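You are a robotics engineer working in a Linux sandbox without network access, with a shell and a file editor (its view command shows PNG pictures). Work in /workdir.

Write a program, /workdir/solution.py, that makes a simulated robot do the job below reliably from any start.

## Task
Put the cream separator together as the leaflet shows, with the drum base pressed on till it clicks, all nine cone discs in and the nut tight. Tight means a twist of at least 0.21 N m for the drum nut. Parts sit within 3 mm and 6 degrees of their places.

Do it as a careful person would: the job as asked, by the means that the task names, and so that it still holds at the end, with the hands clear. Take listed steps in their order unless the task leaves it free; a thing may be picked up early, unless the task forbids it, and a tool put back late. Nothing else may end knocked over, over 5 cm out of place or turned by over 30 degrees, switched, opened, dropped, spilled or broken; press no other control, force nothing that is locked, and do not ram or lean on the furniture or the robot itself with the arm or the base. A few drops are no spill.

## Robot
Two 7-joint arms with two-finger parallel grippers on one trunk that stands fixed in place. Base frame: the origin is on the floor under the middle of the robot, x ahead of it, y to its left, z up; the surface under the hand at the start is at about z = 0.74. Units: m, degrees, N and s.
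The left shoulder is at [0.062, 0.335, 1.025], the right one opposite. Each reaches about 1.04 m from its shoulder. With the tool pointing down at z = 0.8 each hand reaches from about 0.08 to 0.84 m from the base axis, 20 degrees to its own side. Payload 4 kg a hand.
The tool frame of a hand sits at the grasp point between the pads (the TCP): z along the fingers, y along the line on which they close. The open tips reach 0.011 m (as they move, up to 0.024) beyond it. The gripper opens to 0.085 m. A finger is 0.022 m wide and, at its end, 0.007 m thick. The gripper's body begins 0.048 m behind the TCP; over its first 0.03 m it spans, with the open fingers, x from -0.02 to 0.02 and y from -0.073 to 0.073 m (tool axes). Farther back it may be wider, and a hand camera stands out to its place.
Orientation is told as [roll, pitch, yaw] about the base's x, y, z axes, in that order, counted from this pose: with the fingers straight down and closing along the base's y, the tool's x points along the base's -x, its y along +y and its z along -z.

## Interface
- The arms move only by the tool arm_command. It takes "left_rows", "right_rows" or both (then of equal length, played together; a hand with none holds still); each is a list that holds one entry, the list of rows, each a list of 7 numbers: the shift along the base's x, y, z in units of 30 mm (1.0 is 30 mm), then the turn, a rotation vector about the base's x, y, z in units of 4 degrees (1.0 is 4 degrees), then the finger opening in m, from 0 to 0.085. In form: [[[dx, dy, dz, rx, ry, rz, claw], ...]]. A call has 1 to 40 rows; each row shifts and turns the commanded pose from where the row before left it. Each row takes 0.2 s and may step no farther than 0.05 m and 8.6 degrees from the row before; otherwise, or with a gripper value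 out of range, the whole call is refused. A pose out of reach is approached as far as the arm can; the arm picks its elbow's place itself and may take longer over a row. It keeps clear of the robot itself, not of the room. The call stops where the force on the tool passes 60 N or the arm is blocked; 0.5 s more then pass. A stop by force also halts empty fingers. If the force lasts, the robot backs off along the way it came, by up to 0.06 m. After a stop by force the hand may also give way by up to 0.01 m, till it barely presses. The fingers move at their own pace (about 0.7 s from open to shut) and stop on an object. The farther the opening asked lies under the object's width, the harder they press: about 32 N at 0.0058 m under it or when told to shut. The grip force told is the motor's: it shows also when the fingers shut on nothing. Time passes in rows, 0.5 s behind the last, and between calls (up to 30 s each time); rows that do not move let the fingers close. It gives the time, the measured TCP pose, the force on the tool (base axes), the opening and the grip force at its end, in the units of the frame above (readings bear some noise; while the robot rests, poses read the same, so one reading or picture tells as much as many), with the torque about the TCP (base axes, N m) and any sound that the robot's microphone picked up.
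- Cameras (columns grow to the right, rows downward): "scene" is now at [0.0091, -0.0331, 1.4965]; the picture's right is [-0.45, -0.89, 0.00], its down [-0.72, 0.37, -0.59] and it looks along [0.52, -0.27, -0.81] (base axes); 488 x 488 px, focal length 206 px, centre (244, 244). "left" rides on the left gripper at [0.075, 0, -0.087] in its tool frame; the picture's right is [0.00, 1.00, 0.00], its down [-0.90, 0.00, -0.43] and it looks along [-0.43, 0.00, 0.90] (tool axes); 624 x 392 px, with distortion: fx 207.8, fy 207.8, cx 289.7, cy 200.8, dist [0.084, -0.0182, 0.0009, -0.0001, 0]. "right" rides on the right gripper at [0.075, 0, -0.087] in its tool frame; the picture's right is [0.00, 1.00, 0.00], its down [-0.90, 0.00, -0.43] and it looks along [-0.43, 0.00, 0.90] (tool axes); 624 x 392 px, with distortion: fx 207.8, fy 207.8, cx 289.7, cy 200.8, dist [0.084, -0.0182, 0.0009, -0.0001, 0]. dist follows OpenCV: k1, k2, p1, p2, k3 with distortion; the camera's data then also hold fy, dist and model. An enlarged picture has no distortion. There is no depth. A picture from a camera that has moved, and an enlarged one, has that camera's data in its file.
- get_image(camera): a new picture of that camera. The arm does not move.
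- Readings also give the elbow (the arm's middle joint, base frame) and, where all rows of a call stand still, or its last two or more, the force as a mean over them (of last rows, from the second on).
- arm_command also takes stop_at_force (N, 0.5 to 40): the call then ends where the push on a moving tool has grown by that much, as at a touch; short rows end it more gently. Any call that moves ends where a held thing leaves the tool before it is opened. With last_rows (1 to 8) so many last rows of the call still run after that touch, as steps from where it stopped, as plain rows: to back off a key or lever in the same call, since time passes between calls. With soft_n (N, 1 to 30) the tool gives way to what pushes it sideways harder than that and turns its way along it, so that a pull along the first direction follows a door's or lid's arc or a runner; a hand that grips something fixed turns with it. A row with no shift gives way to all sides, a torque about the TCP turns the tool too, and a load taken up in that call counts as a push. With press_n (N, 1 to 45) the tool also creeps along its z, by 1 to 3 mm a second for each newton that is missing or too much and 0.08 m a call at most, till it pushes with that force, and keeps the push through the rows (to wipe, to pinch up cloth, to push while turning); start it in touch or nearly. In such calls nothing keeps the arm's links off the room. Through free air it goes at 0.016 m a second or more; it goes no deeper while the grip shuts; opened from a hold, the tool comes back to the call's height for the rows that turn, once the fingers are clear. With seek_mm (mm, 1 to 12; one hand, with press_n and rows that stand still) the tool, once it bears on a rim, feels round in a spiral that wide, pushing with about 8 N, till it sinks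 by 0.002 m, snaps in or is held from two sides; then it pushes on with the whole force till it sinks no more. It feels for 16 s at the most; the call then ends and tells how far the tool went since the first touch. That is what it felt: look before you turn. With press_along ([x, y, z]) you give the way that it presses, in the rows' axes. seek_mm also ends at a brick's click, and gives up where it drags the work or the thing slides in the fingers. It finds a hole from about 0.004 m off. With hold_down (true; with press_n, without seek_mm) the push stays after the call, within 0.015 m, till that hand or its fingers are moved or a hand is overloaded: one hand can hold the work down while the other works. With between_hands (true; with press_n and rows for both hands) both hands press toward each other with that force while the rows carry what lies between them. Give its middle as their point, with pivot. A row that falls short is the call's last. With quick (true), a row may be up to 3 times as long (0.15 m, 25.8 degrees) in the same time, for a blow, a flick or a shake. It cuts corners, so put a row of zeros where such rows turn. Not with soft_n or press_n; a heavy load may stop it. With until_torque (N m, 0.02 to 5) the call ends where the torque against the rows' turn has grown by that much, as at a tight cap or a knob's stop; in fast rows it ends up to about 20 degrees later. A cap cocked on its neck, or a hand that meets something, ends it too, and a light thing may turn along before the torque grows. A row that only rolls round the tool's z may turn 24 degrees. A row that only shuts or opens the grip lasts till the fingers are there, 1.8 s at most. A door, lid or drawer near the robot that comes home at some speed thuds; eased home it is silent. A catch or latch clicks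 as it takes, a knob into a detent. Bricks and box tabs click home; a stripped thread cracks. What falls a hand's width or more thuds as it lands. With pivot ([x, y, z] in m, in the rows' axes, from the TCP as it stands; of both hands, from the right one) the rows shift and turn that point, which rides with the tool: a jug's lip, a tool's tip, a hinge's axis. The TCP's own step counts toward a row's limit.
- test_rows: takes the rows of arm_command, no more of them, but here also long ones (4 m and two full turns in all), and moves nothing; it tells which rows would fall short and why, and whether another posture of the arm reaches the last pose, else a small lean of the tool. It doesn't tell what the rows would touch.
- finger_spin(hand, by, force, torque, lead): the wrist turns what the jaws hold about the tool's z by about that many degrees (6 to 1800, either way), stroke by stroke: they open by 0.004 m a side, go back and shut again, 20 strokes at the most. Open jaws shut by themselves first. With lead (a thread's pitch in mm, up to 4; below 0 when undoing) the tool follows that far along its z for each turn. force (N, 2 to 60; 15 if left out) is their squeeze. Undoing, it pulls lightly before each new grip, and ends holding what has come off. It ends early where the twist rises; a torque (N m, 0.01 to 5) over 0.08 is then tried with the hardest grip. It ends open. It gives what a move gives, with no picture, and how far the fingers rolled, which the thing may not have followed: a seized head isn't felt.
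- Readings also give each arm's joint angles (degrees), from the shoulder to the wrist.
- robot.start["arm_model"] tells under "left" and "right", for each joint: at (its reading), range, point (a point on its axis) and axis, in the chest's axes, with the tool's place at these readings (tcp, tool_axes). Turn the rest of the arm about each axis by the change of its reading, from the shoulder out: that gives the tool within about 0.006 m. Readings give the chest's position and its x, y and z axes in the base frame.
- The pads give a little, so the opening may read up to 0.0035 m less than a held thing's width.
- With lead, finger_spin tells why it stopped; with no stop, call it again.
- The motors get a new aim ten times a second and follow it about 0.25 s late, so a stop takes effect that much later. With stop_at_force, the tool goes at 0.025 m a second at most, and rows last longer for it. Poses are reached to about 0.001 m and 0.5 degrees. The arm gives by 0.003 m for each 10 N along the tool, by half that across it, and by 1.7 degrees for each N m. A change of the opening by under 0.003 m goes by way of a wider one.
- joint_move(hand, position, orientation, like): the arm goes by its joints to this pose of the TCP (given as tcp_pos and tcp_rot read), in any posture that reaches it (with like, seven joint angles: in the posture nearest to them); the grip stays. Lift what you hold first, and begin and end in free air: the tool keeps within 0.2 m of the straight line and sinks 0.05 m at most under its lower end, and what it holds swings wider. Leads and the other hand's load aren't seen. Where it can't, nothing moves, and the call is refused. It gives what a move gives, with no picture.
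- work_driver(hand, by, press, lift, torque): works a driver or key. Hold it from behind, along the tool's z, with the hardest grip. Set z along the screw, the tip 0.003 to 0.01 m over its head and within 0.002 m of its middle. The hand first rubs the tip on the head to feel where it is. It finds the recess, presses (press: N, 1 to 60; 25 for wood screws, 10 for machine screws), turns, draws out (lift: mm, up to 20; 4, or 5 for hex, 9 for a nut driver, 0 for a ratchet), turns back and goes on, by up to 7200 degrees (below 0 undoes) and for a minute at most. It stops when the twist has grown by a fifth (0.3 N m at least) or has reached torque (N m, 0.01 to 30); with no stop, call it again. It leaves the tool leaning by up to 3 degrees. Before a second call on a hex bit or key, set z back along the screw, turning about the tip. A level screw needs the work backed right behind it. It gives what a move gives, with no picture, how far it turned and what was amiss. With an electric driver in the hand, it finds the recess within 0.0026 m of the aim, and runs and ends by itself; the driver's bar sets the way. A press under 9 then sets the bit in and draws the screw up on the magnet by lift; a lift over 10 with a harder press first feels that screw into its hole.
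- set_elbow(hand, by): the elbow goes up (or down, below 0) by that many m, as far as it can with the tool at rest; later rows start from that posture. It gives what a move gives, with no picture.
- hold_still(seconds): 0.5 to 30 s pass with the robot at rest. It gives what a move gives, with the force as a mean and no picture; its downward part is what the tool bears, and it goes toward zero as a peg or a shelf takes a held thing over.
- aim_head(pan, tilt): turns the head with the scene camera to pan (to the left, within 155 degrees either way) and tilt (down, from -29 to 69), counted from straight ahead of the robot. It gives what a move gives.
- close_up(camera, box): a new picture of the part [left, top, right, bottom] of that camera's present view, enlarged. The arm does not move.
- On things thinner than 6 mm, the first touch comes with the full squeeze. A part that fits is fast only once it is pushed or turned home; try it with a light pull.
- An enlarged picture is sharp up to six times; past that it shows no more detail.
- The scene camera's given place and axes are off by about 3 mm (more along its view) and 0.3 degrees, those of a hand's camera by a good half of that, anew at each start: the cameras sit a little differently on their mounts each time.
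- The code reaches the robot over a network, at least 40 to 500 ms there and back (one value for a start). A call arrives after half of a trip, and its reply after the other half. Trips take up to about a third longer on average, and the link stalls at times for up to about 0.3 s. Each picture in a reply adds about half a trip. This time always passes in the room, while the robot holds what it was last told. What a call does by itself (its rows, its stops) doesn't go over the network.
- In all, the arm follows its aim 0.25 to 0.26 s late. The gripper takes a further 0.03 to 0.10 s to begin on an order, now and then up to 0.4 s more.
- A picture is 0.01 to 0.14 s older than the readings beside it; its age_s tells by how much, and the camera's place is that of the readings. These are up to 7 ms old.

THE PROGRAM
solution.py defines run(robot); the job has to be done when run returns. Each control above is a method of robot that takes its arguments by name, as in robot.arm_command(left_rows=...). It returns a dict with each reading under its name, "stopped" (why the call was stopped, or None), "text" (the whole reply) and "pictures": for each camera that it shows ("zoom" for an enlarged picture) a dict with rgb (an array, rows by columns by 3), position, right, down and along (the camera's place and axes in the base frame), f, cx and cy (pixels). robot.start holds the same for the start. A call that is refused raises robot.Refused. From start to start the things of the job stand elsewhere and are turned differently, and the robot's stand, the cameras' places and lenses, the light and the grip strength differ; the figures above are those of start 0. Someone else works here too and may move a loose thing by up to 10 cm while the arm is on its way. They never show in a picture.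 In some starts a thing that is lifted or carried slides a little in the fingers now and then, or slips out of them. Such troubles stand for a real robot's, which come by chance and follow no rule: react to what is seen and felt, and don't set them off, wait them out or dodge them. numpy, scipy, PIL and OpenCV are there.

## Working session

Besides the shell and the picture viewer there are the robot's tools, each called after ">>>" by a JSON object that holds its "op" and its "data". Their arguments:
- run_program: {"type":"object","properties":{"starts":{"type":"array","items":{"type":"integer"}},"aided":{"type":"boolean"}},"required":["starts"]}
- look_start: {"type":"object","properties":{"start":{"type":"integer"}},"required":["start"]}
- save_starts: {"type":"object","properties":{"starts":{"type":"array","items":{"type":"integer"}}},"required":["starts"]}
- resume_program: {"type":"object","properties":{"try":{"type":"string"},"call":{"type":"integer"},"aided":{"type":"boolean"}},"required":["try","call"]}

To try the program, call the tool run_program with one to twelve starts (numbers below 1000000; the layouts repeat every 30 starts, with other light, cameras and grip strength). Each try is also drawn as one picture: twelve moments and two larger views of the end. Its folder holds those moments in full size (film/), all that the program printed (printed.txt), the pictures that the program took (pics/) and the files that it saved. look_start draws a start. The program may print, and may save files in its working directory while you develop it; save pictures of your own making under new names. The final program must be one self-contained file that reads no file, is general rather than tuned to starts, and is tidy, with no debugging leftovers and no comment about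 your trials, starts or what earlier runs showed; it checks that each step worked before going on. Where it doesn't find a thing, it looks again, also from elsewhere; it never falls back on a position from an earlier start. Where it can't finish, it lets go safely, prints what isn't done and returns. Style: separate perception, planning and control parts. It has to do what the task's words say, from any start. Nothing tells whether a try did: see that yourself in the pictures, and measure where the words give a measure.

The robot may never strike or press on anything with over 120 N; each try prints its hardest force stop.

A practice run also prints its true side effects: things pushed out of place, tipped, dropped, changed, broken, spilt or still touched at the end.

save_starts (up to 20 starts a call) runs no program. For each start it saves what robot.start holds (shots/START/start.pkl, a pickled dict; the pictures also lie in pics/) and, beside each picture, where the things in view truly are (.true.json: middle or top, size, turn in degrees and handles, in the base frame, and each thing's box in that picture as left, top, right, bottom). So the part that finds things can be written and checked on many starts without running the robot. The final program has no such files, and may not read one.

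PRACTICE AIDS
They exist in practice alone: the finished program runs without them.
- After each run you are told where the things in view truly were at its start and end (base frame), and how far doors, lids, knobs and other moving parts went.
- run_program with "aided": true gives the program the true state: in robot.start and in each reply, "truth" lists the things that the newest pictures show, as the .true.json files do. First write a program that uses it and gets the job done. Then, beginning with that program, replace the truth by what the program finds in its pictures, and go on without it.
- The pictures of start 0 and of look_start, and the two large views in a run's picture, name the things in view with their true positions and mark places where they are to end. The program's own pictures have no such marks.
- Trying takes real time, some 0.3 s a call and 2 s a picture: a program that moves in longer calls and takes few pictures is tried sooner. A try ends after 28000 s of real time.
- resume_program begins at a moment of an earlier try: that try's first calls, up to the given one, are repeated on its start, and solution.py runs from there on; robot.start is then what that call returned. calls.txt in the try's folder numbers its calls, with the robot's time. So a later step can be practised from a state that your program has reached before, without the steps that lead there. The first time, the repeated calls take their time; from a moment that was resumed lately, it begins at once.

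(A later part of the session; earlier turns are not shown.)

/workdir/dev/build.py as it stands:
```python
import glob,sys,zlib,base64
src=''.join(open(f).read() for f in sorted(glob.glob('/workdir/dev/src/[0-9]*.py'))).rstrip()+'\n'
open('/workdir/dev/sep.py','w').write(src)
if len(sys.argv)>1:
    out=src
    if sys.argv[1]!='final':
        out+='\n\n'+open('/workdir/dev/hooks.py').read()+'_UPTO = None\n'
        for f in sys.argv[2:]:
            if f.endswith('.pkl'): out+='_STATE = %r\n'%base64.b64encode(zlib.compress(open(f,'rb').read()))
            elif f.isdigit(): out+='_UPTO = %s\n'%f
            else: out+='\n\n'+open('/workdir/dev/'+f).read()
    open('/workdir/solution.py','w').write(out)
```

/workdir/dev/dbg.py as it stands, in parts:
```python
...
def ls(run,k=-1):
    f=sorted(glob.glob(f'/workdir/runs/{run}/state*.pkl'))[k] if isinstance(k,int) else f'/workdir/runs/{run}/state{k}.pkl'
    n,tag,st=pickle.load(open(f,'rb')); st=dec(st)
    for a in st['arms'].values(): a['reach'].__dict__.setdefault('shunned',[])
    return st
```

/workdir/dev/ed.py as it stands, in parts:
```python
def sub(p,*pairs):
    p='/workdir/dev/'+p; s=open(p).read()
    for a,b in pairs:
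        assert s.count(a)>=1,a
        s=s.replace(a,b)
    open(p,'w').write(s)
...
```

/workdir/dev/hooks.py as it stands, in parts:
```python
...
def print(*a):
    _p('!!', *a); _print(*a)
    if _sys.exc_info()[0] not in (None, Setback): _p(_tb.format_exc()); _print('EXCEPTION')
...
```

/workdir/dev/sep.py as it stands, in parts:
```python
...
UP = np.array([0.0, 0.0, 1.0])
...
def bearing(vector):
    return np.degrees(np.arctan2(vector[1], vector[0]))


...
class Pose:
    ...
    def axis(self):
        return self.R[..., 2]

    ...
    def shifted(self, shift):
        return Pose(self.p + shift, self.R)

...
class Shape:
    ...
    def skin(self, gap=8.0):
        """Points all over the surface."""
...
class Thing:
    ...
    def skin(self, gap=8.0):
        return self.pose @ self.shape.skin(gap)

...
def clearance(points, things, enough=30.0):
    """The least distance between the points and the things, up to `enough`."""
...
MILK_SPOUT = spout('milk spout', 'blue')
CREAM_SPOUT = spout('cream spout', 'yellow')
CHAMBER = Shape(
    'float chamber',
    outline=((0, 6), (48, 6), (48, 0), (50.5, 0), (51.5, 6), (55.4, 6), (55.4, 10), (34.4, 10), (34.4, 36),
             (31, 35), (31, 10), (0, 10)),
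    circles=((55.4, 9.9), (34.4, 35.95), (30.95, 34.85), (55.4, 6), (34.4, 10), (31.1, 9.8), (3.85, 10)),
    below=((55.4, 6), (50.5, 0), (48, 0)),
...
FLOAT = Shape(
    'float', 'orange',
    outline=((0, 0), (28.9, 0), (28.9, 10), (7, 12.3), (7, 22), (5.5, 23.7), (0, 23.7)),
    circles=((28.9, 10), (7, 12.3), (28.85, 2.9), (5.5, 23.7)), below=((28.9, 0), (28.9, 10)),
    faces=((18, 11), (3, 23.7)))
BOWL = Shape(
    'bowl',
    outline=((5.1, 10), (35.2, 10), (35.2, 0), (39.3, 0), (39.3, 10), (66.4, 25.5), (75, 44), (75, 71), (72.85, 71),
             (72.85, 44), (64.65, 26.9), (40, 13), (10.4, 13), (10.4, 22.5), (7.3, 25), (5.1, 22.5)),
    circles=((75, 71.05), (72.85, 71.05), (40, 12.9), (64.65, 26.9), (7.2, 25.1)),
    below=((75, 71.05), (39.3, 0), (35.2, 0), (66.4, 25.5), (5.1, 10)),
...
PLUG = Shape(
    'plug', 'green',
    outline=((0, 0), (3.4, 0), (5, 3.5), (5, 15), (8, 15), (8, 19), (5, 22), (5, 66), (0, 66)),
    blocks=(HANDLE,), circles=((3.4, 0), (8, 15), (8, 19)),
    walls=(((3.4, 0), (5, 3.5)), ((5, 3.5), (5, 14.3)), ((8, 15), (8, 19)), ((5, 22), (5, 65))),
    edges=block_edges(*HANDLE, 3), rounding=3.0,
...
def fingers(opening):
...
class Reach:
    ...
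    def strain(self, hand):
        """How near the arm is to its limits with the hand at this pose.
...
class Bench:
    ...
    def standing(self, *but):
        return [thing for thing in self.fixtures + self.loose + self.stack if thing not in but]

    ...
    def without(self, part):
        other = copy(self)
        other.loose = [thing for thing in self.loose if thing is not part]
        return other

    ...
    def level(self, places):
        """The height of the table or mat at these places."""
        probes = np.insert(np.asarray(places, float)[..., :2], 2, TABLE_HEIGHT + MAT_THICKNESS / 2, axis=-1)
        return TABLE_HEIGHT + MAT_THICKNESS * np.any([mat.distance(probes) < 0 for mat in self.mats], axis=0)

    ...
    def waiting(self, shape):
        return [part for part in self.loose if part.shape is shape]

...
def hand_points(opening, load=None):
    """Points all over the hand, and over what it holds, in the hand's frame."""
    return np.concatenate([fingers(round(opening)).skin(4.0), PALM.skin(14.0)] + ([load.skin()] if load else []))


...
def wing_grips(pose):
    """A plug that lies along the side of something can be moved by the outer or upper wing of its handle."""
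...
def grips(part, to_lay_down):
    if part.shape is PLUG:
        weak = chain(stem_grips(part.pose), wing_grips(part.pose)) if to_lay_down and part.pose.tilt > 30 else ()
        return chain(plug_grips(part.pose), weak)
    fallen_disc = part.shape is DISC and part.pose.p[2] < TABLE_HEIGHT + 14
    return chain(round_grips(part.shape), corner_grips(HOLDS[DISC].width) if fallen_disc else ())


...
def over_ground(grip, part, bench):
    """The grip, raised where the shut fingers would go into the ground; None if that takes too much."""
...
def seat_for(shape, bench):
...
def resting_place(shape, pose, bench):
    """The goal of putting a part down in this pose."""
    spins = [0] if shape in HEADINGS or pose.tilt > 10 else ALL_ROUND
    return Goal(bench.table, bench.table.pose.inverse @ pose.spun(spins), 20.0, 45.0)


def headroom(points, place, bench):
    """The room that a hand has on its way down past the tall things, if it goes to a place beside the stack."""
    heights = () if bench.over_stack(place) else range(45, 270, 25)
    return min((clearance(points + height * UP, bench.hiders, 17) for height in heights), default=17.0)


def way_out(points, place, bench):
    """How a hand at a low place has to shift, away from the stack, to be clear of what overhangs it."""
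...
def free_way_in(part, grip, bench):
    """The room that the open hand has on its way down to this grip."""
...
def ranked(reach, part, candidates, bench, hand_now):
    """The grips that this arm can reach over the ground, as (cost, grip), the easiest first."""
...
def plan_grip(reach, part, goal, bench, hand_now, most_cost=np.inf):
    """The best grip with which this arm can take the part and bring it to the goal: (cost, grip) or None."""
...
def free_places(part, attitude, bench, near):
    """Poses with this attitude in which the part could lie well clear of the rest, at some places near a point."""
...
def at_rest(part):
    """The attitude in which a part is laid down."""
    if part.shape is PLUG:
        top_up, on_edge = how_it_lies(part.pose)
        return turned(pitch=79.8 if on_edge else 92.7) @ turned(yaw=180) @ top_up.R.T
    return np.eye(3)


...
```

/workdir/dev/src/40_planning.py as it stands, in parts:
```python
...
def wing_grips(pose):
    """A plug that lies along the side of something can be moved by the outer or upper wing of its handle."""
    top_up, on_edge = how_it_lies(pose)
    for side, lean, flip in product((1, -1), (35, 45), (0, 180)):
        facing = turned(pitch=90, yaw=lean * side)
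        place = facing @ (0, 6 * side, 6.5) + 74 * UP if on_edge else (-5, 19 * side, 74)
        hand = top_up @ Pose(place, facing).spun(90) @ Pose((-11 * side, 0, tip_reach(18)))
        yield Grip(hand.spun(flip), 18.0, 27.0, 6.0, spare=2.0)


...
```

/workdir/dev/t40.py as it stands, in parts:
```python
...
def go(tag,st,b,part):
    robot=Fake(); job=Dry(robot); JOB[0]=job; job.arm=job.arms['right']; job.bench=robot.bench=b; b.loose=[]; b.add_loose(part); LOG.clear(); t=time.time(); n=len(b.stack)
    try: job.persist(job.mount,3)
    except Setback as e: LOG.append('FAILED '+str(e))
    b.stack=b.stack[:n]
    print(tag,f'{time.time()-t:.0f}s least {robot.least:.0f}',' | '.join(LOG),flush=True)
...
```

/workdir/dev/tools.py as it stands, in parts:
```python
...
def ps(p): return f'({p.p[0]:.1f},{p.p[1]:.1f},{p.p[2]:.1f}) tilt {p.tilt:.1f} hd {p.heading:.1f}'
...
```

```bash
cd /workdir/runs; for s in 183 187; do echo == $s; awk '/DROP/{f=1} f' 030_start$s/log.txt | grep -v "fit make_out" | cut -c1-200 | sed -n 1,70p; done; for s in 185 194 198 181 184; do grep "placed plug" 030_start$s/log.txt; done
```

```text
== 183
!! DROP plug row 20 of 32 (605.9,-400.7,983.4 t0.0 h74.7)
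122 352s >pick_up>insert>stage>travel  r [ 601.  -420.1 1089.8] [   0   75 -105] F [ 0.8 -0.2  0.3] w38.8 q [-59  66 -26  81 101]  heard: thud
!! Setback: the plug left the fingers.
123 353s et_clear>set_fingers>command  r [ 600.9 -420.1 1090.1] [   0   75 -105] F [-0.5 -0.2  0. ] w43.0 q [-59  66 -26  81 101]  
== checkpoint 123 plug
124 356s ee>travel>travel>raise_elbow set_elbow r [ 600.9 -420.  1090.3] [   0   75 -105] F [ 0.1 -0.7 -0.8] w43.0 q [-12  67 -59  99 119] {'by': 0.07351943399400261} 
125 361s avel>travel>go_round>command  r [ 609.4 -387.9 1020.9] [   0    0 -105] F [-0.8 -0.1  0.2] w85.3 q [ 9 62 -6 83 85]  
127 371s avel>travel>go_round>command  r [ 618.5 -606.6 1021.2] [  0 -14  29] F [-1.2  0.  -0.6] w85.3 q [  48   55  -46   89 -100]  
128 374s avel>travel>go_round>command  r [ 619.1 -620.3  955.8] [  0 -15  15] F [-0.3  0.2 -1. ] w85.3 q [  51   68  -49   76 -106]  
129 376s ee>travel>travel>raise_elbow set_elbow r [ 619.  -620.7  956.7] [  0 -15  15] F [1.4 0.2 0.3] w85.3 q [  20   67  -27   66 -119] {'by': 0.03624585341432248} 
131 384s avel>travel>go_round>command  r [ 723.3 -476.4  848.5] [  0 -15  30] F [-0.6  0.1 -0.8] w85.3 q [  13   62  -26   58 -119]  
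133 393s avel>travel>go_round>command  r [ 714.5 -488.4  848.9] [   0    0 -135] F [ 0.2 -0.1 -0.5] w85.3 q [-10  42   9  77  55]  
134 394s avel>travel>go_round>command  r [ 714.5 -489.7  842.5] [   0    0 -135] F [0.  0.6 0.4] w85.3 q [-10  43   9  76  55]  
136 401s avel>travel>go_round>command  r [ 580.1 -432.3  821.7] [   0   30 -135] F [ 0.6  0.1 -0.5] w85.3 q [-35 102  -8  26  78]  
137 403s ee>travel>travel>raise_elbow set_elbow r [ 580.6 -432.7  821.5] [   0   30 -135] F [ 0.1 -0.2 -0.5] w85.3 q [-13 102 -39  32 105] {'by': 0.029082909700042365} 
   fit measure [138] plug (597.0,-394.5,747.5 t92.3 h-140.7) step [ 0.7 -0.  -2.1  1.2 -0.1 -0.2] m0.91 s0.92
!! Setback: the plug is out of reach.
139 409s get_clear>rise>glide>command  r [ 580.3 -432.3  935.8] [   0   30 -135] F [0.7 0.2 0. ] w85.3 q [ -9  97 -33  48  92]  
== checkpoint 139 plug
140 412s avel>travel>go_round>command  r [ 581.6 -432.   820.6] [   0   30 -135] F [ 0.1 -0.6  0.4] w85.3 q [-12 102 -39  33 105]  
   fit measure [141] plug (596.6,-394.1,747.4 t92.2 h-142.5) step [-0.4  0.4 -1.3  0.1 -0.  -0. ] m0.92 s0.92
!! Setback: the plug is out of reach.
142 418s get_clear>rise>glide>command  r [ 582.3 -432.3  937. ] [   0   30 -135] F [ 0.   0.  -0.2] w85.3 q [ -8  96 -33  49  92]  
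== checkpoint 142 plug
143 421s avel>travel>go_round>command  r [ 581.4 -432.5  822.1] [   0   30 -135] F [-0.1 -0.2 -0.9] w85.3 q [-12 102 -39  33 105]  
   fit measure [144] plug (596.8,-394.4,747.3 t92.3 h-137.7) step [ 0.2 -0.3 -1.5 -0.2 -0.1  0. ] m0.92 s0.92
!! Setback: the plug is out of reach.
145 427s get_clear>rise>glide>command  r [ 580.7 -432.2  935.4] [   0   30 -135] F [-0.2  0.2 -0.2] w85.3 q [ -8  96 -33  48  92]  
== checkpoint 145 plug
146 430s avel>travel>go_round>command  r [ 580.8 -431.8  821.4] [   0   30 -135] F [ 0.2 -0.3 -1.6] w85.3 q [-12 102 -40  33 105]  
   fit measure [147] plug (596.8,-394.4,747.4 t92.3 h-140.1) step [ 0.  -0.  -1.4  0.1  0.   0. ] m0.91 s0.92
!! Setback: the plug is out of reach.
 !! GAVE UP plug
Traceback (most recent call last):
  File "solution.py", line 2722, in run
    try: job.persist(job.mount, tries=5)
         ~~~~~~~~~~~^^^^^^^^^^^^^^^^^^^^
  File "solution.py", line 1843, in persist
    return step()
  File "solution.py", line 2652, in _mount_logged
    _mount(self)
    ~~~~~~^^^^^^
  File "solution.py", line 2536, in mount
    self.pick_up(part, goal)
    ~~~~~~~~~~~~^^^^^^^^^^^^
  File "solution.py", line 2511, in pick_up
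    self.fetch(part, goal.any_way_round)
    ~~~~~~~~~~^^^^^^^^^^^^^^^^^^^^^^^^^^
  File "solution.py", line 2177, in fetch
    self.shove(part)
    ~~~~~~~~~~^^^^^^
  File "solution.py", line 2238, in shove
    way = self.touch(part, lambda reach: plan_shove(reach, part, self.bench))
  File "solution.py", line 2234, in touch
    raise Setback(f'the {part.shape.name} is out of reach')
<run_path>.Setback: the plug is out of reach

== 187
!! DROP plug row 20 of 38 (540.9,-337.5,775.2 t0.0 h89.4)
153 380s >pick_up>insert>stage>travel  r [ 539.  -356.8  907.5] [  1  75 -90] F [ 0.4 -0.1  0.9] w38.8 q [-30  77 -35  85 133]  
!! Setback: the plug left the fingers.
154 380s et_clear>set_fingers>command  r [ 539.1 -356.9  907.4] [  1  75 -90] F [-0.2  0.5  0.3] w42.6 q [-30  77 -35  85 133]  
155 384s get_clear>rise>glide>command  r [ 540.8 -356.8 1044.9] [  1  75 -90] F [-0.1  0.   0.2] w42.6 q [-34  75 -40  93 121]  
== checkpoint 155 plug
156 386s ee>travel>travel>raise_elbow set_elbow r [ 540.7 -356.9 1044.8] [  1  75 -90] F [ 1.  -0.3 -1.1] w42.6 q [ -7  75 -54 104 132] {'by': 0.028306973087783037} 
157 390s avel>travel>go_round>command  r [ 538.8 -323.3 1021.2] [  0   0 -90] F [-0.3 -0.3 -0.4] w85.0 q [ 7 80 -3 76 92]  
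159 400s avel>travel>go_round>command  r [ 657.  -512.1 1022.3] [ 0  0 35] F [ 0.8 -1.2  0.1] w85.0 q [  53   40  -40  100 -112]  
160 402s avel>travel>go_round>command  r [ 658.4 -517.   957.8] [ 0  0 30] F [-0.1  0.1 -0.1] w85.0 q [  55   50  -42   91 -112]  
161 404s ee>travel>travel>raise_elbow set_elbow r [ 658.5 -517.4  958.3] [ 0  0 30] F [0.  0.8 1.1] w85.0 q [  23   49  -17   84 -124] {'by': 0.03825356234237188} 
163 410s avel>travel>go_round>command  r [ 653.4 -373.3  860.2] [ 0  0 45] F [0.5 0.  0.3] w85.0 q [  18   69  -14   65 -121]  
165 419s avel>travel>go_round>command  r [ 668.2 -315.4  860. ] [  0   0 -81] F [-0.7  0.4 -0.8] w85.0 q [-36  63  31  71  80]  
166 421s avel>travel>go_round>command  r [ 669.3 -313.8  859.6] [  0   0 -75] F [-0.4  0.2  0.4] w85.0 q [-37  63  32  71  85]  
167 422s ee>travel>travel>raise_elbow set_elbow r [ 669.3 -313.7  859.9] [  0   0 -75] F [ 0.   0.3 -0.2] w85.0 q [-21  63  18  68  93] {'by': 0.02384224978301927} 
169 431s avel>travel>go_round>command  r [ 540.5 -348.   908.5] [  1  30 -91] F [0.1 0.  0. ] w70.6 q [-36  89  -8  60 105]  
170 432s up>travel>travel>raise_elbow set_elbow r [ 540.7 -347.9  908.4] [  1  30 -91] F [ 0.3 -0.5  0. ] w70.6 q [-22  89 -18  62 114] {'by': 0.018102087140082178} 
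   fit measure [171] plug (541.2,-335.2,746.2 t0.3 h89.3) step [-0.   0.3 -2.1  0.2  0.2  0.9] m0.94 s0.41
172 435s tch>take>grasp>glide>command  r [ 540.  -346.9  892.6] [  0  30 -91] F [-0.4  0.5 -0.4] w52.1 q [-22  89 -17  62 114]  
173 438s etch>take>grasp>feel>command  r [ 540.  -346.9  837.7] [  0  30 -91] F [-0.1 -0.6 -0.4] w52.1 q [-22  92 -17  54 117] {'stop_at_force': 5.0} 
174 439s ke>grasp>set_fingers>command  r [ 540.  -347.   837.8] [  0  30 -91] F [ 0.4 -0.5 -0.3] w34.1 q [-22  92 -17  54 117]  
175 449s avel>travel>go_round>command  r [ 492.2 -221.5 1104.9] [  0  30 180] F [ 1.1  0.3 -1. ] w34.1 q [ -4 104  14  49 -28]  
   fit measure_load [176] plug (500.1,-218.6,1016.2 t3.4 h-0.4) step [-3.8  3.6  1.1  2.4  2.5 -0.1] m0.94 s0.38
   fit follow_stack [176] bowl (504.4,-223.4,922.1 t0.0 h179.4) step [ 0.1 -0.2 -0.1  0.  -0.   0. ] m0.96 s0.77
177 450s t>insert>stage>glide>command  r [ 493.  -222.3 1103.8] [   2   32 -179] F [-0.2 -0.6 -0.5] w34.1 q [ -5 106  20  48 -34]  
178 453s nt>insert>lower>feel>command  r [ 493.1 -221.6 1039.8] [   3   32 -179] F [ 0.5  0.1 -1.6] w34.1 q [ -6 115  26  37 -42] {'stop_at_force': 4.0} 
179 454s >insert>lower>settle>command  r [ 493.2 -221.7 1040. ] [   3   32 -179] F [-0.7 -0.3 -0.2] w34.1 q [ -6 115  26  37 -42]  
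180 455s >insert>lower>settle>command  r [ 492.9 -222.8 1039.9] [   2   32 -180] F [0.9 0.  0.1] w34.1 q [ -6 115  26  36 -41]  
181 457s nt>insert>lower>feel>command  r [ 492.9 -222.6 1035.6] [   2   32 -180] F [-0.5  0.1 -0.4] w34.1 q [ -6 116  26  35 -42] {'stop_at_force': 4.0} stopped in row 4 (right hand): TOUCH; 
182 458s nt>insert>lower>feel>command  r [ 492.6 -222.2 1035.1] [   2   32 -180] F [-0.7 -0.1  0.2] w34.1 q [ -6 116  26  35 -42] {'stop_at_force': 6.0} stopped in row 3 (right hand): TOUCH; 
183 459s nt>insert>lower>feel>command  r [ 492.2 -221.7 1034.1] [   2   32 -179] F [0.8 0.1 1. ] w34.1 q [ -6 116  27  35 -43] {'stop_at_force': 8.0} stopped in row 4 (right hand): TOUCH; 
!! Setback: the plug does not go in.
184 462s get_clear>rise>glide>command  r [ 492.5 -222.5 1100.7] [   2   32 -179] F [-0.7  0.8  0. ] w34.1 q [ -6 107  20  47 -34]  
== checkpoint 184 plug
185 463s avel>travel>go_round>command  r [ 493.7 -222.6 1102.7] [   3   32 -179] F [-0.4 -0.6  0.8] w34.1 q [ -6 106  20  48 -33]  
   fit measure_load [186] plug (504.9,-223.4,1015.9 t1.5 h-0.5) step [-0.2  0.5  1.5  1.8  0.  -0.2] m0.85 s0.41
   fit measure_load [186] plug (505.1,-223.2,1016.9 t1.8 h-0.4) step [-0.   0.8  2.5  2.1 -0.1 -0.1] m0.83 s0.40
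   fit follow_stack [186] bowl (505.4,-225.3,922.0 t0.0 h179.4) step [ 1.  -2.  -0.1 -0.  -0.  -0. ] m0.96 s0.73
187 464s t>insert>stage>glide>command  r [ 494.5 -222.3 1101.6] [   5   32 -178] F [-1.   0.   0.2] w34.1 q [ -6 106  22  48 -35]  
188 467s nt>insert>lower>feel>command  r [ 494.3 -222.5 1039.1] [   5   32 -178] F [-0.1 -0.4 -1.1] w34.1 q [ -7 115  29  38 -44] {'stop_at_force': 4.0} 
189 469s nt>insert>lower>feel>command  r [ 494.4 -222.8 1035.9] [   5   32 -178] F [-0.4  0.2  0.7] w34.1 q [ -7 115  29  37 -44] {'stop_at_force': 4.0} stopped in row 4 (right hand): TOUCH; 
190 470s nt>insert>lower>feel>command  r [ 494.3 -222.7 1035.9] [   5   32 -178] F [-0.1 -0.7  1.8] w34.1 q [ -7 115  29  37 -44] {'stop_at_force': 6.0} stopped in row 3 (right hand): TOUCH; 
191 471s nt>insert>lower>feel>command  r [ 494.1 -222.5 1035.9] [   5   32 -178] F [-0.5  0.9  1.3] w34.1 q [ -7 116  30  37 -45] {'stop_at_force': 8.0} stopped in row 4 (right hand): TOUCH; 
!! Setback: the plug does not go in.
192 474s get_clear>rise>glide>command  r [ 494.7 -222.6 1099.2] [   5   33 -178] F [ 0.2  0.1 -0.5] w34.1 q [ -7 106  23  48 -36]  
== checkpoint 192 plug
193 483s avel>travel>go_round>command  r [444.  -94.5 880.2] [ 5 32 62] F [-0.3  0.   0.2] w34.1 q [  14   66    0   94 -151]  
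   fit measure_load [194] plug (433.9,-101.8,793.8 t1.8 h-120.5) step [-1.6  0.9  0.3  0.7  1.6  0.3] m0.82 s0.51
   fit measure_load [194] plug (431.1,-102.4,793.9 t3.7 h-120.3) step [-4.3  0.3  0.4  0.3  3.6  0.4] m0.77 s0.48
195 484s _back>put_down>glide>command  r [443.2 -93.9 879.7] [ 3 32 61] F [0.  0.8 0. ] w34.1 q [  15   67    0   93 -152]  
196 486s >put_down>lower>feel>command  r [442.9 -94.  858.1] [ 3 32 61] F [-0.4 -0.4  0.1] w34.1 q [  15   68    0   90 -152] {'stop_at_force': 4.0} 
197 488s >put_down>lower>feel>command  r [442.3 -94.3 837.6] [ 3 32 61] F [0.4 0.  1.1] w34.1 q [  15   69    0   88 -153] {'stop_at_force': 4.0} stopped in row 11 (right hand): TOUCH; 
198 489s e>let_go>set_fingers>command  r [442.3 -94.3 837.5] [ 3 32 61] F [-0.5 -0.1  1. ] w42.9 q [  15   69    0   88 -153]  
199 492s n>release>rise>glide>command  r [442.3 -94.6 920.9] [ 3 32 61] F [ 0.6  0.2 -0.7] w42.9 q [  16   65    1   98 -151]  
200 493s on_stack>set_fingers>command  r [442.2 -94.6 920.7] [ 3 32 61] F [ 0.7 -0.2 -0.1] w85.2 q [  16   65    1   98 -151]  
   fit locate_on_stack [201] plug (507.0,-225.6,931.8 t3.1 h179.4) step [ 1.6 -0.3 -0.4  1.  -2.9  0. ] m0.64 s0.07
202 497s avel>travel>go_round>command  r [ 504.3 -199.9 1110.6] [ 0  0 90] F [ 0.2 -0.7 -1. ] w85.2 q [  14   69   -5   91 -102]  
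   fit locate_on_stack [201, 203] plug (502.7,-223.8,929.7 t2.6 h177.8) step [-2.7  1.5 -2.5  2.6  0.3 -1.6] m0.36 s0.46
204 503s avel>travel>go_round>command  r [ 409.9 -139.9 1075.3] [   0    0 -150] F [ 0.1 -0.2 -0.8] w85.2 q [-9 87  2 81  0]  
   fit locate_on_stack [201, 203, 205] plug (506.3,-224.9,931.6 t2.1 h-178.6) step [ 0.9  0.4 -0.6  2.  -0.3  2. ] m0.22 s0.67
206 508s avel>travel>go_round>command  r [ 632.3 -199.4 1074.3] [  0   0 -60] F [-0.4 -0.1  0. ] w85.2 q [-21  41  14  98 101]  
   fit locate_on_stack [201, 203, 205, 207] plug (506.6,-225.3,933.1 t0.9 h178.8) step [ 1.2  0.   1.   0.7 -0.6 -0.6] m0.19 s0.69
   fit locate_on_stack [201, 203, 205, 207] plug (507.8,-221.3,932.4 t6.1 h-179.8) step [ 2.4  4.1  0.3  5.1 -3.2  0.9] m0.24 s0.70
   fit locate_on_stack [201, 203, 205, 207] plug (508.8,-224.0,934.5 t1.6 h178.6) step [ 3.4  1.4 -7.6  0.2 -1.6 -0.8] m0.17 s0.69
   fit locate_on_stack [201, 203, 205, 207] plug (506.5,-224.8,958.9 t1.4 h178.7) step [ 1.1  0.5  1.8  0.9 -1.1 -0.7] m0.14 s0.80
   fit locate_on_stack [201, 203, 205, 207] plug (504.5,-227.0,948.3 t0.6 h179.3) step [-0.9 -1.6  0.2 -0.4  0.5 -0.1] m0.17 s0.79
   fit locate_on_stack [201, 203, 205, 207] plug (507.6,-221.1,932.5 t5.9 h-176.5) step [-0.2  0.1  0.1 -0.1  0.3  3.3] m0.21 s0.71
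208 514s avel>travel>go_round>command  r [ 400.4 -326.2 1148.9] [  0   0 -60] F [ 0.3 -0.4 -0.7] w85.2 q [-21  83   2  92 118]  
210 520s avel>travel>go_round>command  r [ 487.5 -224.8 1188.1] [   0    0 -180] F [ 0.7  0.  -0.5] w85.2 q [-10  57   3 104 -16]  
212 524s avel>travel>go_round>command  r [ 380.9 -291.7 1153.6] [  0 -15 120] F [-0.4 -0.3 -0.3] w85.2 q [  3  82 -13 101 -56]  
## placed plug (-2.0,-0.9,191.3 t0.0 h-0.1) right
## placed plug (1.0,0.3,191.3 t0.0 h0.1) right
## placed plug (0.7,0.5,192.0 t0.0 h-0.1) right
## placed plug (0.9,2.0,191.9 t0.0 h-0.2) right
## placed plug (-1.0,-0.9,191.9 t0.0 h0.1) right
```

```bash
cd /workdir/dev; cat > t41.py <<'E'
from dbg import *
from collections import Counter
import sep,warnings; warnings.simplefilter('ignore')
sep.ORDER=(MILK_SPOUT,CREAM_SPOUT,CHAMBER,FLOAT,BOWL,PLUG)
st=ls('030_start183',-1); b=st['bench']; part=b.waiting(PLUG)[0]; A=st['arms']; bw=b.without(part); goal=seat_for(PLUG,b); reach=A['right']['reach']
print(ps(part.pose),part.pose.axis,(part.middle-b.stack[0].pose.p),clearance(part.skin(),b.stack),len(reach.shunned))
G=[(c,g,free_way_in(part,g,bw)) for c,g in ranked(reach,part,grips(part,True),bw,A['right']['aim'])]
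for c,g,r in G:
    if r>0: print(round(c,1),g.width,round((part.pose@g.hand).tilt),round(r,1))
t=time.time()
places=[pose for near in (part.middle,b.stack[0].middle) for pose in free_places(part,at_rest(part),bw,near)]
print(len(places)); k=0
for pose in places[:48]:
    a=plan_grip(reach,Thing(PLUG,pose),goal.any_way_round,bw,A['right']['aim'],3.0); r=plan_grip(reach,part,resting_place(PLUG,pose,bw),b,A['right']['aim']) if a else None
    if a: print(ps(pose),round(bearing(pose.axis)),round(a[0],1),r and round(r[0],1),round(time.time()-t),flush=True)
E
timeout 200 python3 t41.py; sed -n '/^def plan_route/,/^class/p' src/40_planning.py | head -70
```

```text
(596.8,-394.4,748.7) tilt 92.3 hd -137.7 [ 0.9  0.4 -0. ] [ 25.4 -96.7   7.1] 14.75 0
144
(599.0,-488.9,756.9) tilt 92.7 hd -150.0 30 2.8 None 3
(670.8,-447.4,756.9) tilt 92.7 hd 30.0 -150 2.9 None 6
(655.7,-432.3,756.9) tilt 92.7 hd 60.0 -120 2.7 None 11
(634.9,-426.7,756.9) tilt 92.7 hd 90.0 -90 2.6 None 14
(614.2,-432.3,756.9) tilt 92.7 hd 120.0 -60 2.9 None 16
(503.5,-468.2,756.9) tilt 92.7 hd -180.0 0 2.3 None 19
(509.0,-488.9,756.9) tilt 92.7 hd -150.0 30 2.7 None 21
(565.7,-432.3,756.9) tilt 92.7 hd 60.0 -120 2.8 None 26
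(544.9,-426.7,756.9) tilt 92.7 hd 90.0 -90 2.5 None 29
(524.2,-432.3,756.9) tilt 92.7 hd 120.0 -60 2.3 None 32
(509.0,-447.4,756.9) tilt 92.7 hd 150.0 -30 2.3 None 33
(730.8,-477.4,756.9) tilt 92.7 hd 30.0 -150 2.9 None 36
(715.7,-462.3,756.9) tilt 92.7 hd 60.0 -120 2.8 None 40
(569.0,-548.9,756.9) tilt 92.7 hd -150.0 30 2.3 None 43
(584.2,-564.1,756.9) tilt 92.7 hd -120.0 60 1.8 None 45
(625.7,-564.1,756.9) tilt 92.7 hd -60.0 120 2.8 None 48
(640.8,-507.4,756.9) tilt 92.7 hd 30.0 -150 2.9 None 50
(625.7,-492.3,756.9) tilt 92.7 hd 60.0 -120 2.8 None 54
(604.9,-486.7,756.9) tilt 92.7 hd 90.0 -90 2.6 None 57
(584.2,-492.3,756.9) tilt 92.7 hd 120.0 -60 2.8 None 59
def plan_route(reach, start, end, turn, points, obstacles, keep_low):
    """The clear way up, across and down that suits the arm best, as legs (from, to, yaw), or None.

    Where a leaning hand cannot go so high, it crosses upright. With `keep_low` it rises to a high end only near it.
    The way across may bulge away from the shoulder or toward it.
    """
    def clear(pose):
        return clearance(pose @ points, obstacles, 13) > 12

    def lifted(pose, level):
        return pose.shifted(max(level - pose.p[2], 0) * UP)

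    def stops(pose, level, upright):
        if not upright or pose.tilt < 3:
            return [pose, lifted(pose, level)]
        free = next(filter(clear, (pose.shifted(height * UP) for height in range(0, 150, 15))), pose)
        return [pose, free, lifted(free.aligned(UP), level)]

    def routes():
        back = (start.p - end.p) * (1, 1, 0)
        for level in np.arange(start.p[2] + 10, end.p[2] - 30, 10) if keep_low else ():
            feet = (end.shifted(gap * unit(back) + (level - end.p[2]) * UP)
                    for gap in np.arange(60, min(np.linalg.norm(back) - 20, 200), 15))
            for foot in islice(filter(clear, feet), 0, 3, 2):
                yield [start, lifted(start, level)], [foot, lifted(foot, end.p[2]), end]
        low, high = sorted((start.p[2], end.p[2]))
        for level, upright in product([*np.arange(high, high + 300, 15), *np.arange(high, low, -30)], (False, True)):
            yield stops(start, level, upright), stops(end, level, upright)[::-1]

    def across(one, other, bulge):
        middle, = sweep(one, other, turn, np.array([0.5]))
        middle.p += bulge * unit((middle.p - reach.shoulder) * (1, 1, 0))
        return [(one, middle, turn / 2), (middle, other, turn / 2)] if bulge else [(one, other, turn)]

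    best, least_faults = None, np.inf
    for bulge, (first, last) in product((0, 110, -110, -200), routes()):
        legs = [*zip(first, first[1:], [0, 0]), *across(first[-1], last[0], bulge), *zip(last, last[1:], [0, 0])]
        faults = reach.faults(batch([pose for leg in legs for pose in way_along(*leg)[1:]])) + abs(bulge) / 30
        crossing = [leg for leg in legs if np.abs(leg[0].step_to(leg[1])[[0, 1, 3, 4, 5]]).max() > 0.1
                    or leg in legs[1:-1]]
        if faults < least_faults and all(clear(pose) for leg in crossing for pose in way_along(*leg)):
            best, least_faults = legs, faults
        if least_faults <= abs(bulge) / 30:
            break
    return best
```

```bash
cd /workdir/dev; sed -i '/^t=time.time()/,$d' t41.py; cat >> t41.py <<'E'
for g0 in wing_grips(part.pose):
    h=part.pose@g0.hand; g=over_ground(g0,part,bw); tips=h@fingers(27).skin(4.)
    print(round(h.tilt),h.axis.round(1),'depth',round((bw.level(tips)-tips[:,2]).max(),1),g and g.grounded,'strain',reach.strain(h).round(1),reach.strain(h.shifted(70*UP)).round(1),end=' ')
    if g:
        pose=part.pose@g.hand; hand=pose@hand_points(g.opening); P=np.concatenate([hand+k*UP for k in (0,6,12,20,30)])
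        print('part',round(clearance(P,[part],3),1),'ground',round(clearance(P+2*UP,bw.ground,3),1),'shut',round(clearance(pose@fingers(18).skin(4.),[part],3),1),'room',round(clearance(P,bw.standing(),12),1),way_out(hand,pose.p,bw),headroom(hand,part.middle,bw),end='')
    print()
S=part.skin(); print(sorted(set(bw.level(S))), (S[:,2]-bw.level(S)).min(), bw.level(part.pose@np.array([[0,0,0],[0,0,17],[0,17,74],[0,-17,74]])))
E
timeout 200 python3 t41.py
```

```text
(596.8,-394.4,748.7) tilt 92.3 hd -137.7 [ 0.9  0.4 -0. ] [ 25.4 -96.7   7.1] 14.75 0
34 [ 0.2 -0.5  0.8] depth -0.7 True strain inf inf part 2.0 ground 2.2 shut -0.0 room 12 [ 0. -0.  0.] 11.25
34 [ 0.2 -0.5  0.8] depth -0.7 True strain inf inf part 2.0 ground 2.2 shut -0.0 room 12 [ 0. -0.  0.] 17
44 [ 0.3 -0.6  0.7] depth -0.6 True strain inf inf part 3 ground 1.7 shut -0.0 room 12 [ 0. -0.  0.] 17
44 [ 0.3 -0.6  0.7] depth -0.6 True strain inf inf part 3 ground 1.7 shut -0.0 room 12 [ 0. -0.  0.] 17
36 [-0.2  0.6  0.8] depth -0.1 True strain 0.0 0.0 part 2.2 ground 2.2 shut -0.0 room -14.8 [0. 0. 0.] -5.25
36 [-0.2  0.6  0.8] depth -0.1 True strain 0.1 0.0 part 2.2 ground 2.2 shut -0.0 room -14.6 [0. 0. 0.] -5.25
46 [-0.3  0.7  0.7] depth -0.1 True strain 0.0 0.0 part 3 ground 2.1 shut -0.0 room -22.6 [0. 0. 0.] -5.5
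46 [-0.3  0.7  0.7] depth -0.1 True strain 0.2 0.1 part 3 ground 2.1 shut -0.0 room -21.4 [0. 0. 0.] -5.5
[np.float64(740.0)] 0.0 [740. 740. 740. 740.]
```

```bash
cd /workdir/dev; cat > p10.py <<'E'
from ed import *
sub('src/40_planning.py',
("for side, lean, flip in product((1, -1), (35, 45), (0, 180)):","for side, (lean, off_axis), flip in product((1, -1), ((15, 28), (35, 19), (45, 19)), (0, 180)):"),
("(-5, 19 * side, 74)","(-5, off_axis * side, 74)"))
E
python3 p10.py; timeout 200 python3 t41.py; cat >> t40.py <<'E'
E
cat > t42.py <<'E'
import sys; sys.argv=['x','rand']
from t40 import *
sep.ORDER=(MILK_SPOUT,CREAM_SPOUT,CHAMBER,FLOAT,BOWL,PLUG)
st=ls('030_start183',-1); b=st['bench']; go('183b',st,b,b.waiting(PLUG)[0])
E
timeout 200 python3 t42.py
```

```text
(596.8,-394.4,748.7) tilt 92.3 hd -137.7 [ 0.9  0.4 -0. ] [ 25.4 -96.7   7.1] 14.75 0
14 [ 0.1 -0.2  1. ] depth 5.7 None strain 0.2 0.3 
14 [ 0.1 -0.2  1. ] depth 5.7 None strain 0.1 0.2 
34 [ 0.2 -0.5  0.8] depth -0.7 True strain inf inf part 2.0 ground 2.2 shut -0.0 room 12 [ 0. -0.  0.] 11.25
34 [ 0.2 -0.5  0.8] depth -0.7 True strain inf inf part 2.0 ground 2.2 shut -0.0 room 12 [ 0. -0.  0.] 17
44 [ 0.3 -0.6  0.7] depth -0.6 True strain inf inf part 3 ground 1.7 shut -0.0 room 12 [ 0. -0.  0.] 17
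44 [ 0.3 -0.6  0.7] depth -0.6 True strain inf inf part 3 ground 1.7 shut -0.0 room 12 [ 0. -0.  0.] 17
16 [-0.1  0.3  1. ] depth -0.1 True strain 0.0 0.0 part 2.0 ground 2.3 shut -0.0 room -7.0 [0. 0. 0.] -4.75
16 [-0.1  0.3  1. ] depth -0.1 True strain 0.0 0.0 part 2.0 ground 2.3 shut -0.0 room -7.0 [0. 0. 0.] -5.75
36 [-0.2  0.6  0.8] depth -0.1 True strain 0.0 0.0 part 2.2 ground 2.2 shut -0.0 room -14.8 [0. 0. 0.] -5.25
36 [-0.2  0.6  0.8] depth -0.1 True strain 0.1 0.0 part 2.2 ground 2.2 shut -0.0 room -14.6 [0. 0. 0.] -5.25
46 [-0.3  0.7  0.7] depth -0.1 True strain 0.0 0.0 part 3 ground 2.1 shut -0.0 room -22.6 [0. 0. 0.] -5.5
46 [-0.3  0.7  0.7] depth -0.1 True strain 0.2 0.1 part 3 ground 2.1 shut -0.0 room -21.4 [0. 0. 0.] -5.5
[np.float64(740.0)] 0.0 [740. 740. 740. 740.]
Setback: the plug is out of reach.
Setback: the plug is out of reach.
Setback: the plug is out of reach.
183b 7s least 20 lay plug False right None | lay plug False right None | lay plug False right None | FAILED the plug is out of reach
```

```bash
cd /workdir/dev; python3 build.py final; cd ..; wc -l solution.py; python3 -m pyflakes solution.py 2>&1 | head; awk 'length>120' solution.py | wc -l; sed -n 1,32p solution.py; grep -n -i "open(\|pickle\|truth\|debug\|trial\|start [0-9]\|TODO\|print(" solution.py; python3 - <<'E'
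import ast,re
src=open('/workdir/solution.py').read(); t=ast.parse(src)
names=[n.name for n in ast.walk(t) if isinstance(n,(ast.FunctionDef,ast.ClassDef))]+[x.id for n in t.body if isinstance(n,ast.Assign) for tg in n.targets for x in ast.walk(tg) if isinstance(x,ast.Name)]+[a.asname or a.name for n in t.body if isinstance(n,(ast.Import,ast.ImportFrom)) for a in n.names]
print('unused:',[n for n in names if len(re.findall(r'\b'+re.escape(n)+r'\b',src))<2 and not n.startswith('__')])
E
```

```text
2566 solution.py
python3.13: No module named pyflakes
0
"""Puts the cream separator together as its leaflet shows.

Every part is found with the hand cameras by fitting its edges, looked at again just before it is
taken, measured once more in the fingers, set on the stack under force watch and checked in its seat.

Lengths are in mm and angles in degrees. A hand's frame has its origin at the TCP, y along the line
on which the fingers close and z up along the hand; its camera sits on the -x side.

Sections: geometry, the kit, perception, planning, control, the job.
"""
from collections import Counter
from contextlib import suppress
from copy import copy
from dataclasses import dataclass, replace
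from functools import cached_property, lru_cache
from itertools import chain, islice, product

import cv2
import numpy as np
from scipy import ndimage
from scipy.spatial.transform import Rotation

# ======================================================================================================
# Geometry
# ======================================================================================================

UP = np.array([0.0, 0.0, 1.0])
ALL_ROUND = np.arange(0, 360, 15)


def unit(vectors):
    return vectors / (np.linalg.norm(vectors, axis=-1, keepdims=True) + 1e-12)
1845:                print(f'Setback: {setback}.')
2566:    print(f'Not done: {", ".join(left)}.' if left else 'The separator is put together.')
unused: []
```

```bash
cd /workdir/dev; cat src/50_control.py
```

```text
# ======================================================================================================
# Control
# ======================================================================================================


class Setback(Exception):
    """A step did not work; it may be tried again. `lost_at` is where the part went missing, if it did."""

    def __init__(self, message, lost_at=None):
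        super().__init__(message)
        self.lost_at = lost_at


TROUBLES = (Setback, ValueError, cv2.error)  # a picture or a fit that makes no sense is a setback too


class Link:
    """The robot and its newest readings."""

    def __init__(self, robot):
        self.robot, self.readings = robot, robot.start
        self.sounds = []

    def call(self, control, **arguments):
        try:
            reply = getattr(self.robot, control)(**arguments)
        except self.robot.Refused as refusal:
            raise Setback(f'{control} was refused: {refusal}') from refusal
        if 'left_tcp_pos' in reply:
            self.readings = reply
        self.sounds += [line for line in reply['text'].splitlines() if line.startswith('heard')]
        return reply

    def wide_picture(self, camera):
        pictures = self.robot.start['pictures']
        return pictures[camera] if camera in pictures else self.call('get_image', camera=camera)['pictures'][camera]

    def close_up(self, camera, box):
        return self.call('close_up', camera=camera, box=[int(edge) for edge in box])['pictures']['zoom']


class Arm:
    """One arm with its gripper and camera. `load` is what it holds, placed in the hand's frame."""

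    ROWS_A_CALL = 40
    HIGH_PLACE = (420, 0, 130)  # for the hand, from the shoulder
    HIGH_POSTURE = (15, 0, 69, 0, 96, 0)  # of the joints there, but for the first

    def __init__(self, link, side):
        self.link, self.side = link, side
        self.sign = 1 if side == 'left' else -1
        start = link.robot.start
        shoulder = start['chest position'] + np.array(start['arm_model'][side]['point'][1]) @ start['chest axes']
        self.reach = Reach(1000 * shoulder)
        self.lens = link.wide_picture(side)
        self.camera = Camera(self.lens)
        self.mount = self.pose.inverse @ told_pose(self.lens)
        self.aim = self.pose  # the pose that the hand scatters about
        self.opening = WIDE_OPEN
        self.load, self.load_width = None, 0.0
        self.swung = False  # whether the hand is turned on its side for a handover

    def reading(self, name):
        return np.array(self.link.readings[f'{self.side}_{name}'], float)

    @property
    def pose(self):
        return Pose(1000 * self.reading('tcp_pos'), turned(*self.reading('tcp_rot')))

    @property
    def width(self):
        return 1000 * float(self.reading('gripper_width'))

    @property
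    def load_pose(self):
        return self.pose @ self.load.pose

    @property
    def points(self):
        return hand_points(max(self.width, self.opening), self.load)

    @property
    def body(self):
        return hand_body(self.pose, self.width) + ([Thing(self.load.shape, self.load_pose)] if self.load else [])

    @property
    def direction(self):
        """In which the wrist lies from the shoulder."""
        return bearing(self.reach.joints(self.pose)[1])

    @property
    def wound_up(self):
        """Whether the first joint has turned the wrong way round, so that it is near its stop."""
        return abs(self.reading('joint angles')[0] + self.sign * self.direction) > 90

    def turn_to(self, goal):
        """By how much the hand has to yaw to come to the goal."""
        return self.reach.winding(goal) - self.reach.winding(self.pose, -self.sign * self.reading('joint angles')[6])

    def command(self, steps, **options):
        rows = [[*map(float, step / (30, 30, 30, 4, 4, 4)), float(self.opening) / 1000] for step in steps]
        reply = self.link.call('arm_command', **{f'{self.side}_rows': [rows]}, **options)
        self.check_load(reply)
        return reply['stopped']

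    def play(self, poses, **options):
        """Takes the hand through the poses, one a row. Returns why it stopped early, if it did."""
        for first in range(0, len(poses), self.ROWS_A_CALL):
            way = [self.aim, *poses[first:first + self.ROWS_A_CALL]]
            try:
                stopped = self.command([before.step_to(after) for before, after in zip(way, way[1:])], **options)
            finally:
                miss = way[-1].step_to(self.pose)
                self.aim = way[-1].stepped(0.35 * miss) if np.linalg.norm(miss) < 2.8 else self.pose
            if stopped or np.linalg.norm(miss[:3]) > 12 or np.linalg.norm(miss[3:]) > 4:
                self.aim = self.pose
                return stopped or 'out of reach'
        return None

    def press(self, force, drag=(0, 0, 0)):
        """Presses straight down with this force, and drags the hand along meanwhile."""
        try:
            self.command([np.r_[drag, 0, 0, 0] / 8] * 8, press_n=force, press_along=[0, 0, -1])
        finally:
            self.aim = self.pose

    def check_load(self, reply):
        if self.load and ('left the tool' in (reply['stopped'] or '') or self.width < self.load_width - 3):
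            lost, self.load = Thing(self.load.shape, self.load_pose), None
            raise Setback(f'the {lost.shape.name} left the fingers', lost.middle)

    @staticmethod
    def leg(start, end, turn=0.0, stride=42.0):
        """Row poses for a straight move that starts and ends softly, with a rest behind it."""
        swing = abs(turn) + np.linalg.norm(start.step_to(Pose(R=turned(yaw=-turn) @ end.R))[3:])
        count = int(1.5 * max(np.linalg.norm(end.p - start.p) / stride, swing / 8.2)) + 1
        shares = np.arange(1, count + 1) / count
        return [*sweep(start, end, turn, shares ** 2 * (3 - 2 * shares)), end]

    def go(self, poses):
        """A move through free air."""
        stopped = self.play(poses)
        if stopped:
            self.reach.shunned += poses[-1].spun(ALL_ROUND[::6])
            raise Setback(f'the {self.side} arm did not get there: {stopped}')

    def glide(self, goal, stride=25.0):
        self.go(self.leg(self.aim, goal, stride=stride))

    def raise_elbow(self):
        """Keeps the elbow high over everything."""
        sag = (self.reach.shoulder + self.reach.joints(self.pose)[0] - 1000 * self.reading('elbow'))[2]
        if sag > 15 and not (self.load or self.wound_up):
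            self.link.call('set_elbow', hand=self.side, by=float(sag / 1000))
            self.aim = self.pose

    def unwind(self, obstacles):
        """Turns a wound-up shoulder back, with the hand high over everything."""
        side = self.direction + 20 * self.sign * np.sign(self.reading('joint angles')[0])
        high = yawed(side + 180, self.reach.shoulder + turned(yaw=side) @ self.HIGH_PLACE)
        self.go_round(high, obstacles)
        reply = self.link.call('joint_move', hand=self.side, position=(high.p / 1000).tolist(),
                               orientation=[0.0, 0.0, float(high.heading)],
                               like=[float(-self.sign * side), *self.HIGH_POSTURE])
        self.aim = self.pose
        self.check_load(reply)

    def go_round(self, goal, obstacles):
        """Goes up, across and down to the goal. Where the arm cannot go on, it comes back across."""
        legs = plan_route(self.reach, self.aim, goal, self.turn_to(goal), self.points, obstacles, bool(self.load))
        if legs is None:
            self.reach.shunned += goal.spun(ALL_ROUND[::6])
            raise Setback(f'the {self.side} arm has no clear way')
        strides = [20.0] + [42.0] * (len(legs) - 2) + [25.0]
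        ways = [self.leg(*leg, stride) if leg[2] or np.linalg.norm(leg[0].step_to(leg[1])) > 0.1 else []
                for leg, stride in zip(legs, strides)]
        poses = list(chain(*ways)) or [goal]
        try:
            self.go(poses)
        except Setback as setback:
            reached = np.argmin([np.linalg.norm(self.pose.step_to(pose)) for pose in poses])
            back = poses[len(ways[0]):reached][::-1]
            if back and setback.lost_at is None:
                self.play(self.leg(self.aim, back[0]) + back)
            raise

    def travel(self, goal, obstacles):
        """Goes to the goal, in the posture that the plans count on."""
        self.raise_elbow()
        for _ in range(2):
            if self.wound_up:
                self.unwind(obstacles)
            self.go_round(goal, obstacles)
            self.raise_elbow()
            if not self.wound_up:
                return

    def swing_to(self, goal, obstacles):
        """Goes to the goal's place upright, and turns on its side there."""
        self.travel(goal.aligned(UP), obstacles)
        self.swung = True
        self.glide(goal)

    def swing_back(self):
        if self.swung:
            if not self.load:
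                self.play(self.leg(self.aim, self.aim.raised(WITHDRAWN), stride=15.0))
            self.glide(self.aim.aligned(UP))
            self.swung = False

    def settle(self, goal, within=0.5):
        """Creeps to the goal in short moves, which are the most exact."""
        for _ in range(3):
            miss = self.pose.step_to(goal)
            if np.linalg.norm(miss[:2]) < within and abs(miss[2]) < 1.5 and np.linalg.norm(miss[3:]) < 0.8:
                return
            if self.play(self.leg(self.aim, goal, stride=6.0)):
                return

    def feel(self, goal, force, stride=4.0):
        """Moves straight to the goal, unless the hand meets something. Returns whether it did."""
        step = self.pose.step_to(goal)
        count = int(max(np.linalg.norm(step[:3]) / stride, np.linalg.norm(step[3:]) / 2)) + 1
        return bool(self.play(sweep(self.aim, goal, 0, np.arange(1, count + 1) / count), stop_at_force=force))

    def set_fingers(self, opening):
        self.opening = float(np.clip(opening, 0, WIDE_OPEN))
        self.command([np.zeros(6)])

    def let_go(self, opening):
        self.load = None
        self.set_fingers(opening)

    def spin(self, angle, torque, pitch):
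        """Screws what stands between the fingers. Returns whether the twist rose.

        The fingers end open, unless they hold what has come off.
        """
        self.load = None
        lead = pitch if angle > 0 else -pitch
        reply = self.link.call('finger_spin', hand=self.side, by=angle, torque=torque, lead=lead)
        self.aim, self.opening = self.pose, self.width
        return 'rose to the torque' in (reply['stopped'] or '')

    def view(self, box):
        view = View(self.link.close_up(self.side, box), self.camera)
        view.hiders = [Thing(fingers(round(self.width)), self.pose)]
        return view

    def look(self, points):
        """An enlarged picture that holds these points."""
        local = (self.pose @ self.mount).inverse @ points
        lens = self.lens
        matrix = np.array([[lens['f'], 0, lens['cx']], [0, lens['fy'], lens['cy']], [0, 0, 1]])
        local[:, 2] = np.maximum(local[:, 2], 0.5 * np.linalg.norm(local[:, :2], axis=1))
        pixels = cv2.projectPoints(local, np.zeros(3), np.zeros(3), matrix, np.array(lens['dist'], float))[0][:, 0]
        size = np.array(lens['rgb'].shape[1::-1])
        middle, half = (pixels.min(0) + pixels.max(0)) / 2, np.ptp(pixels, axis=0) / 2 + 3
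        half = size * np.clip((half / size).max(), 1 / 12, 0.45)
        middle = np.clip(middle, half, size - half)
        return self.view([*(middle - half), *(middle + half)])
```

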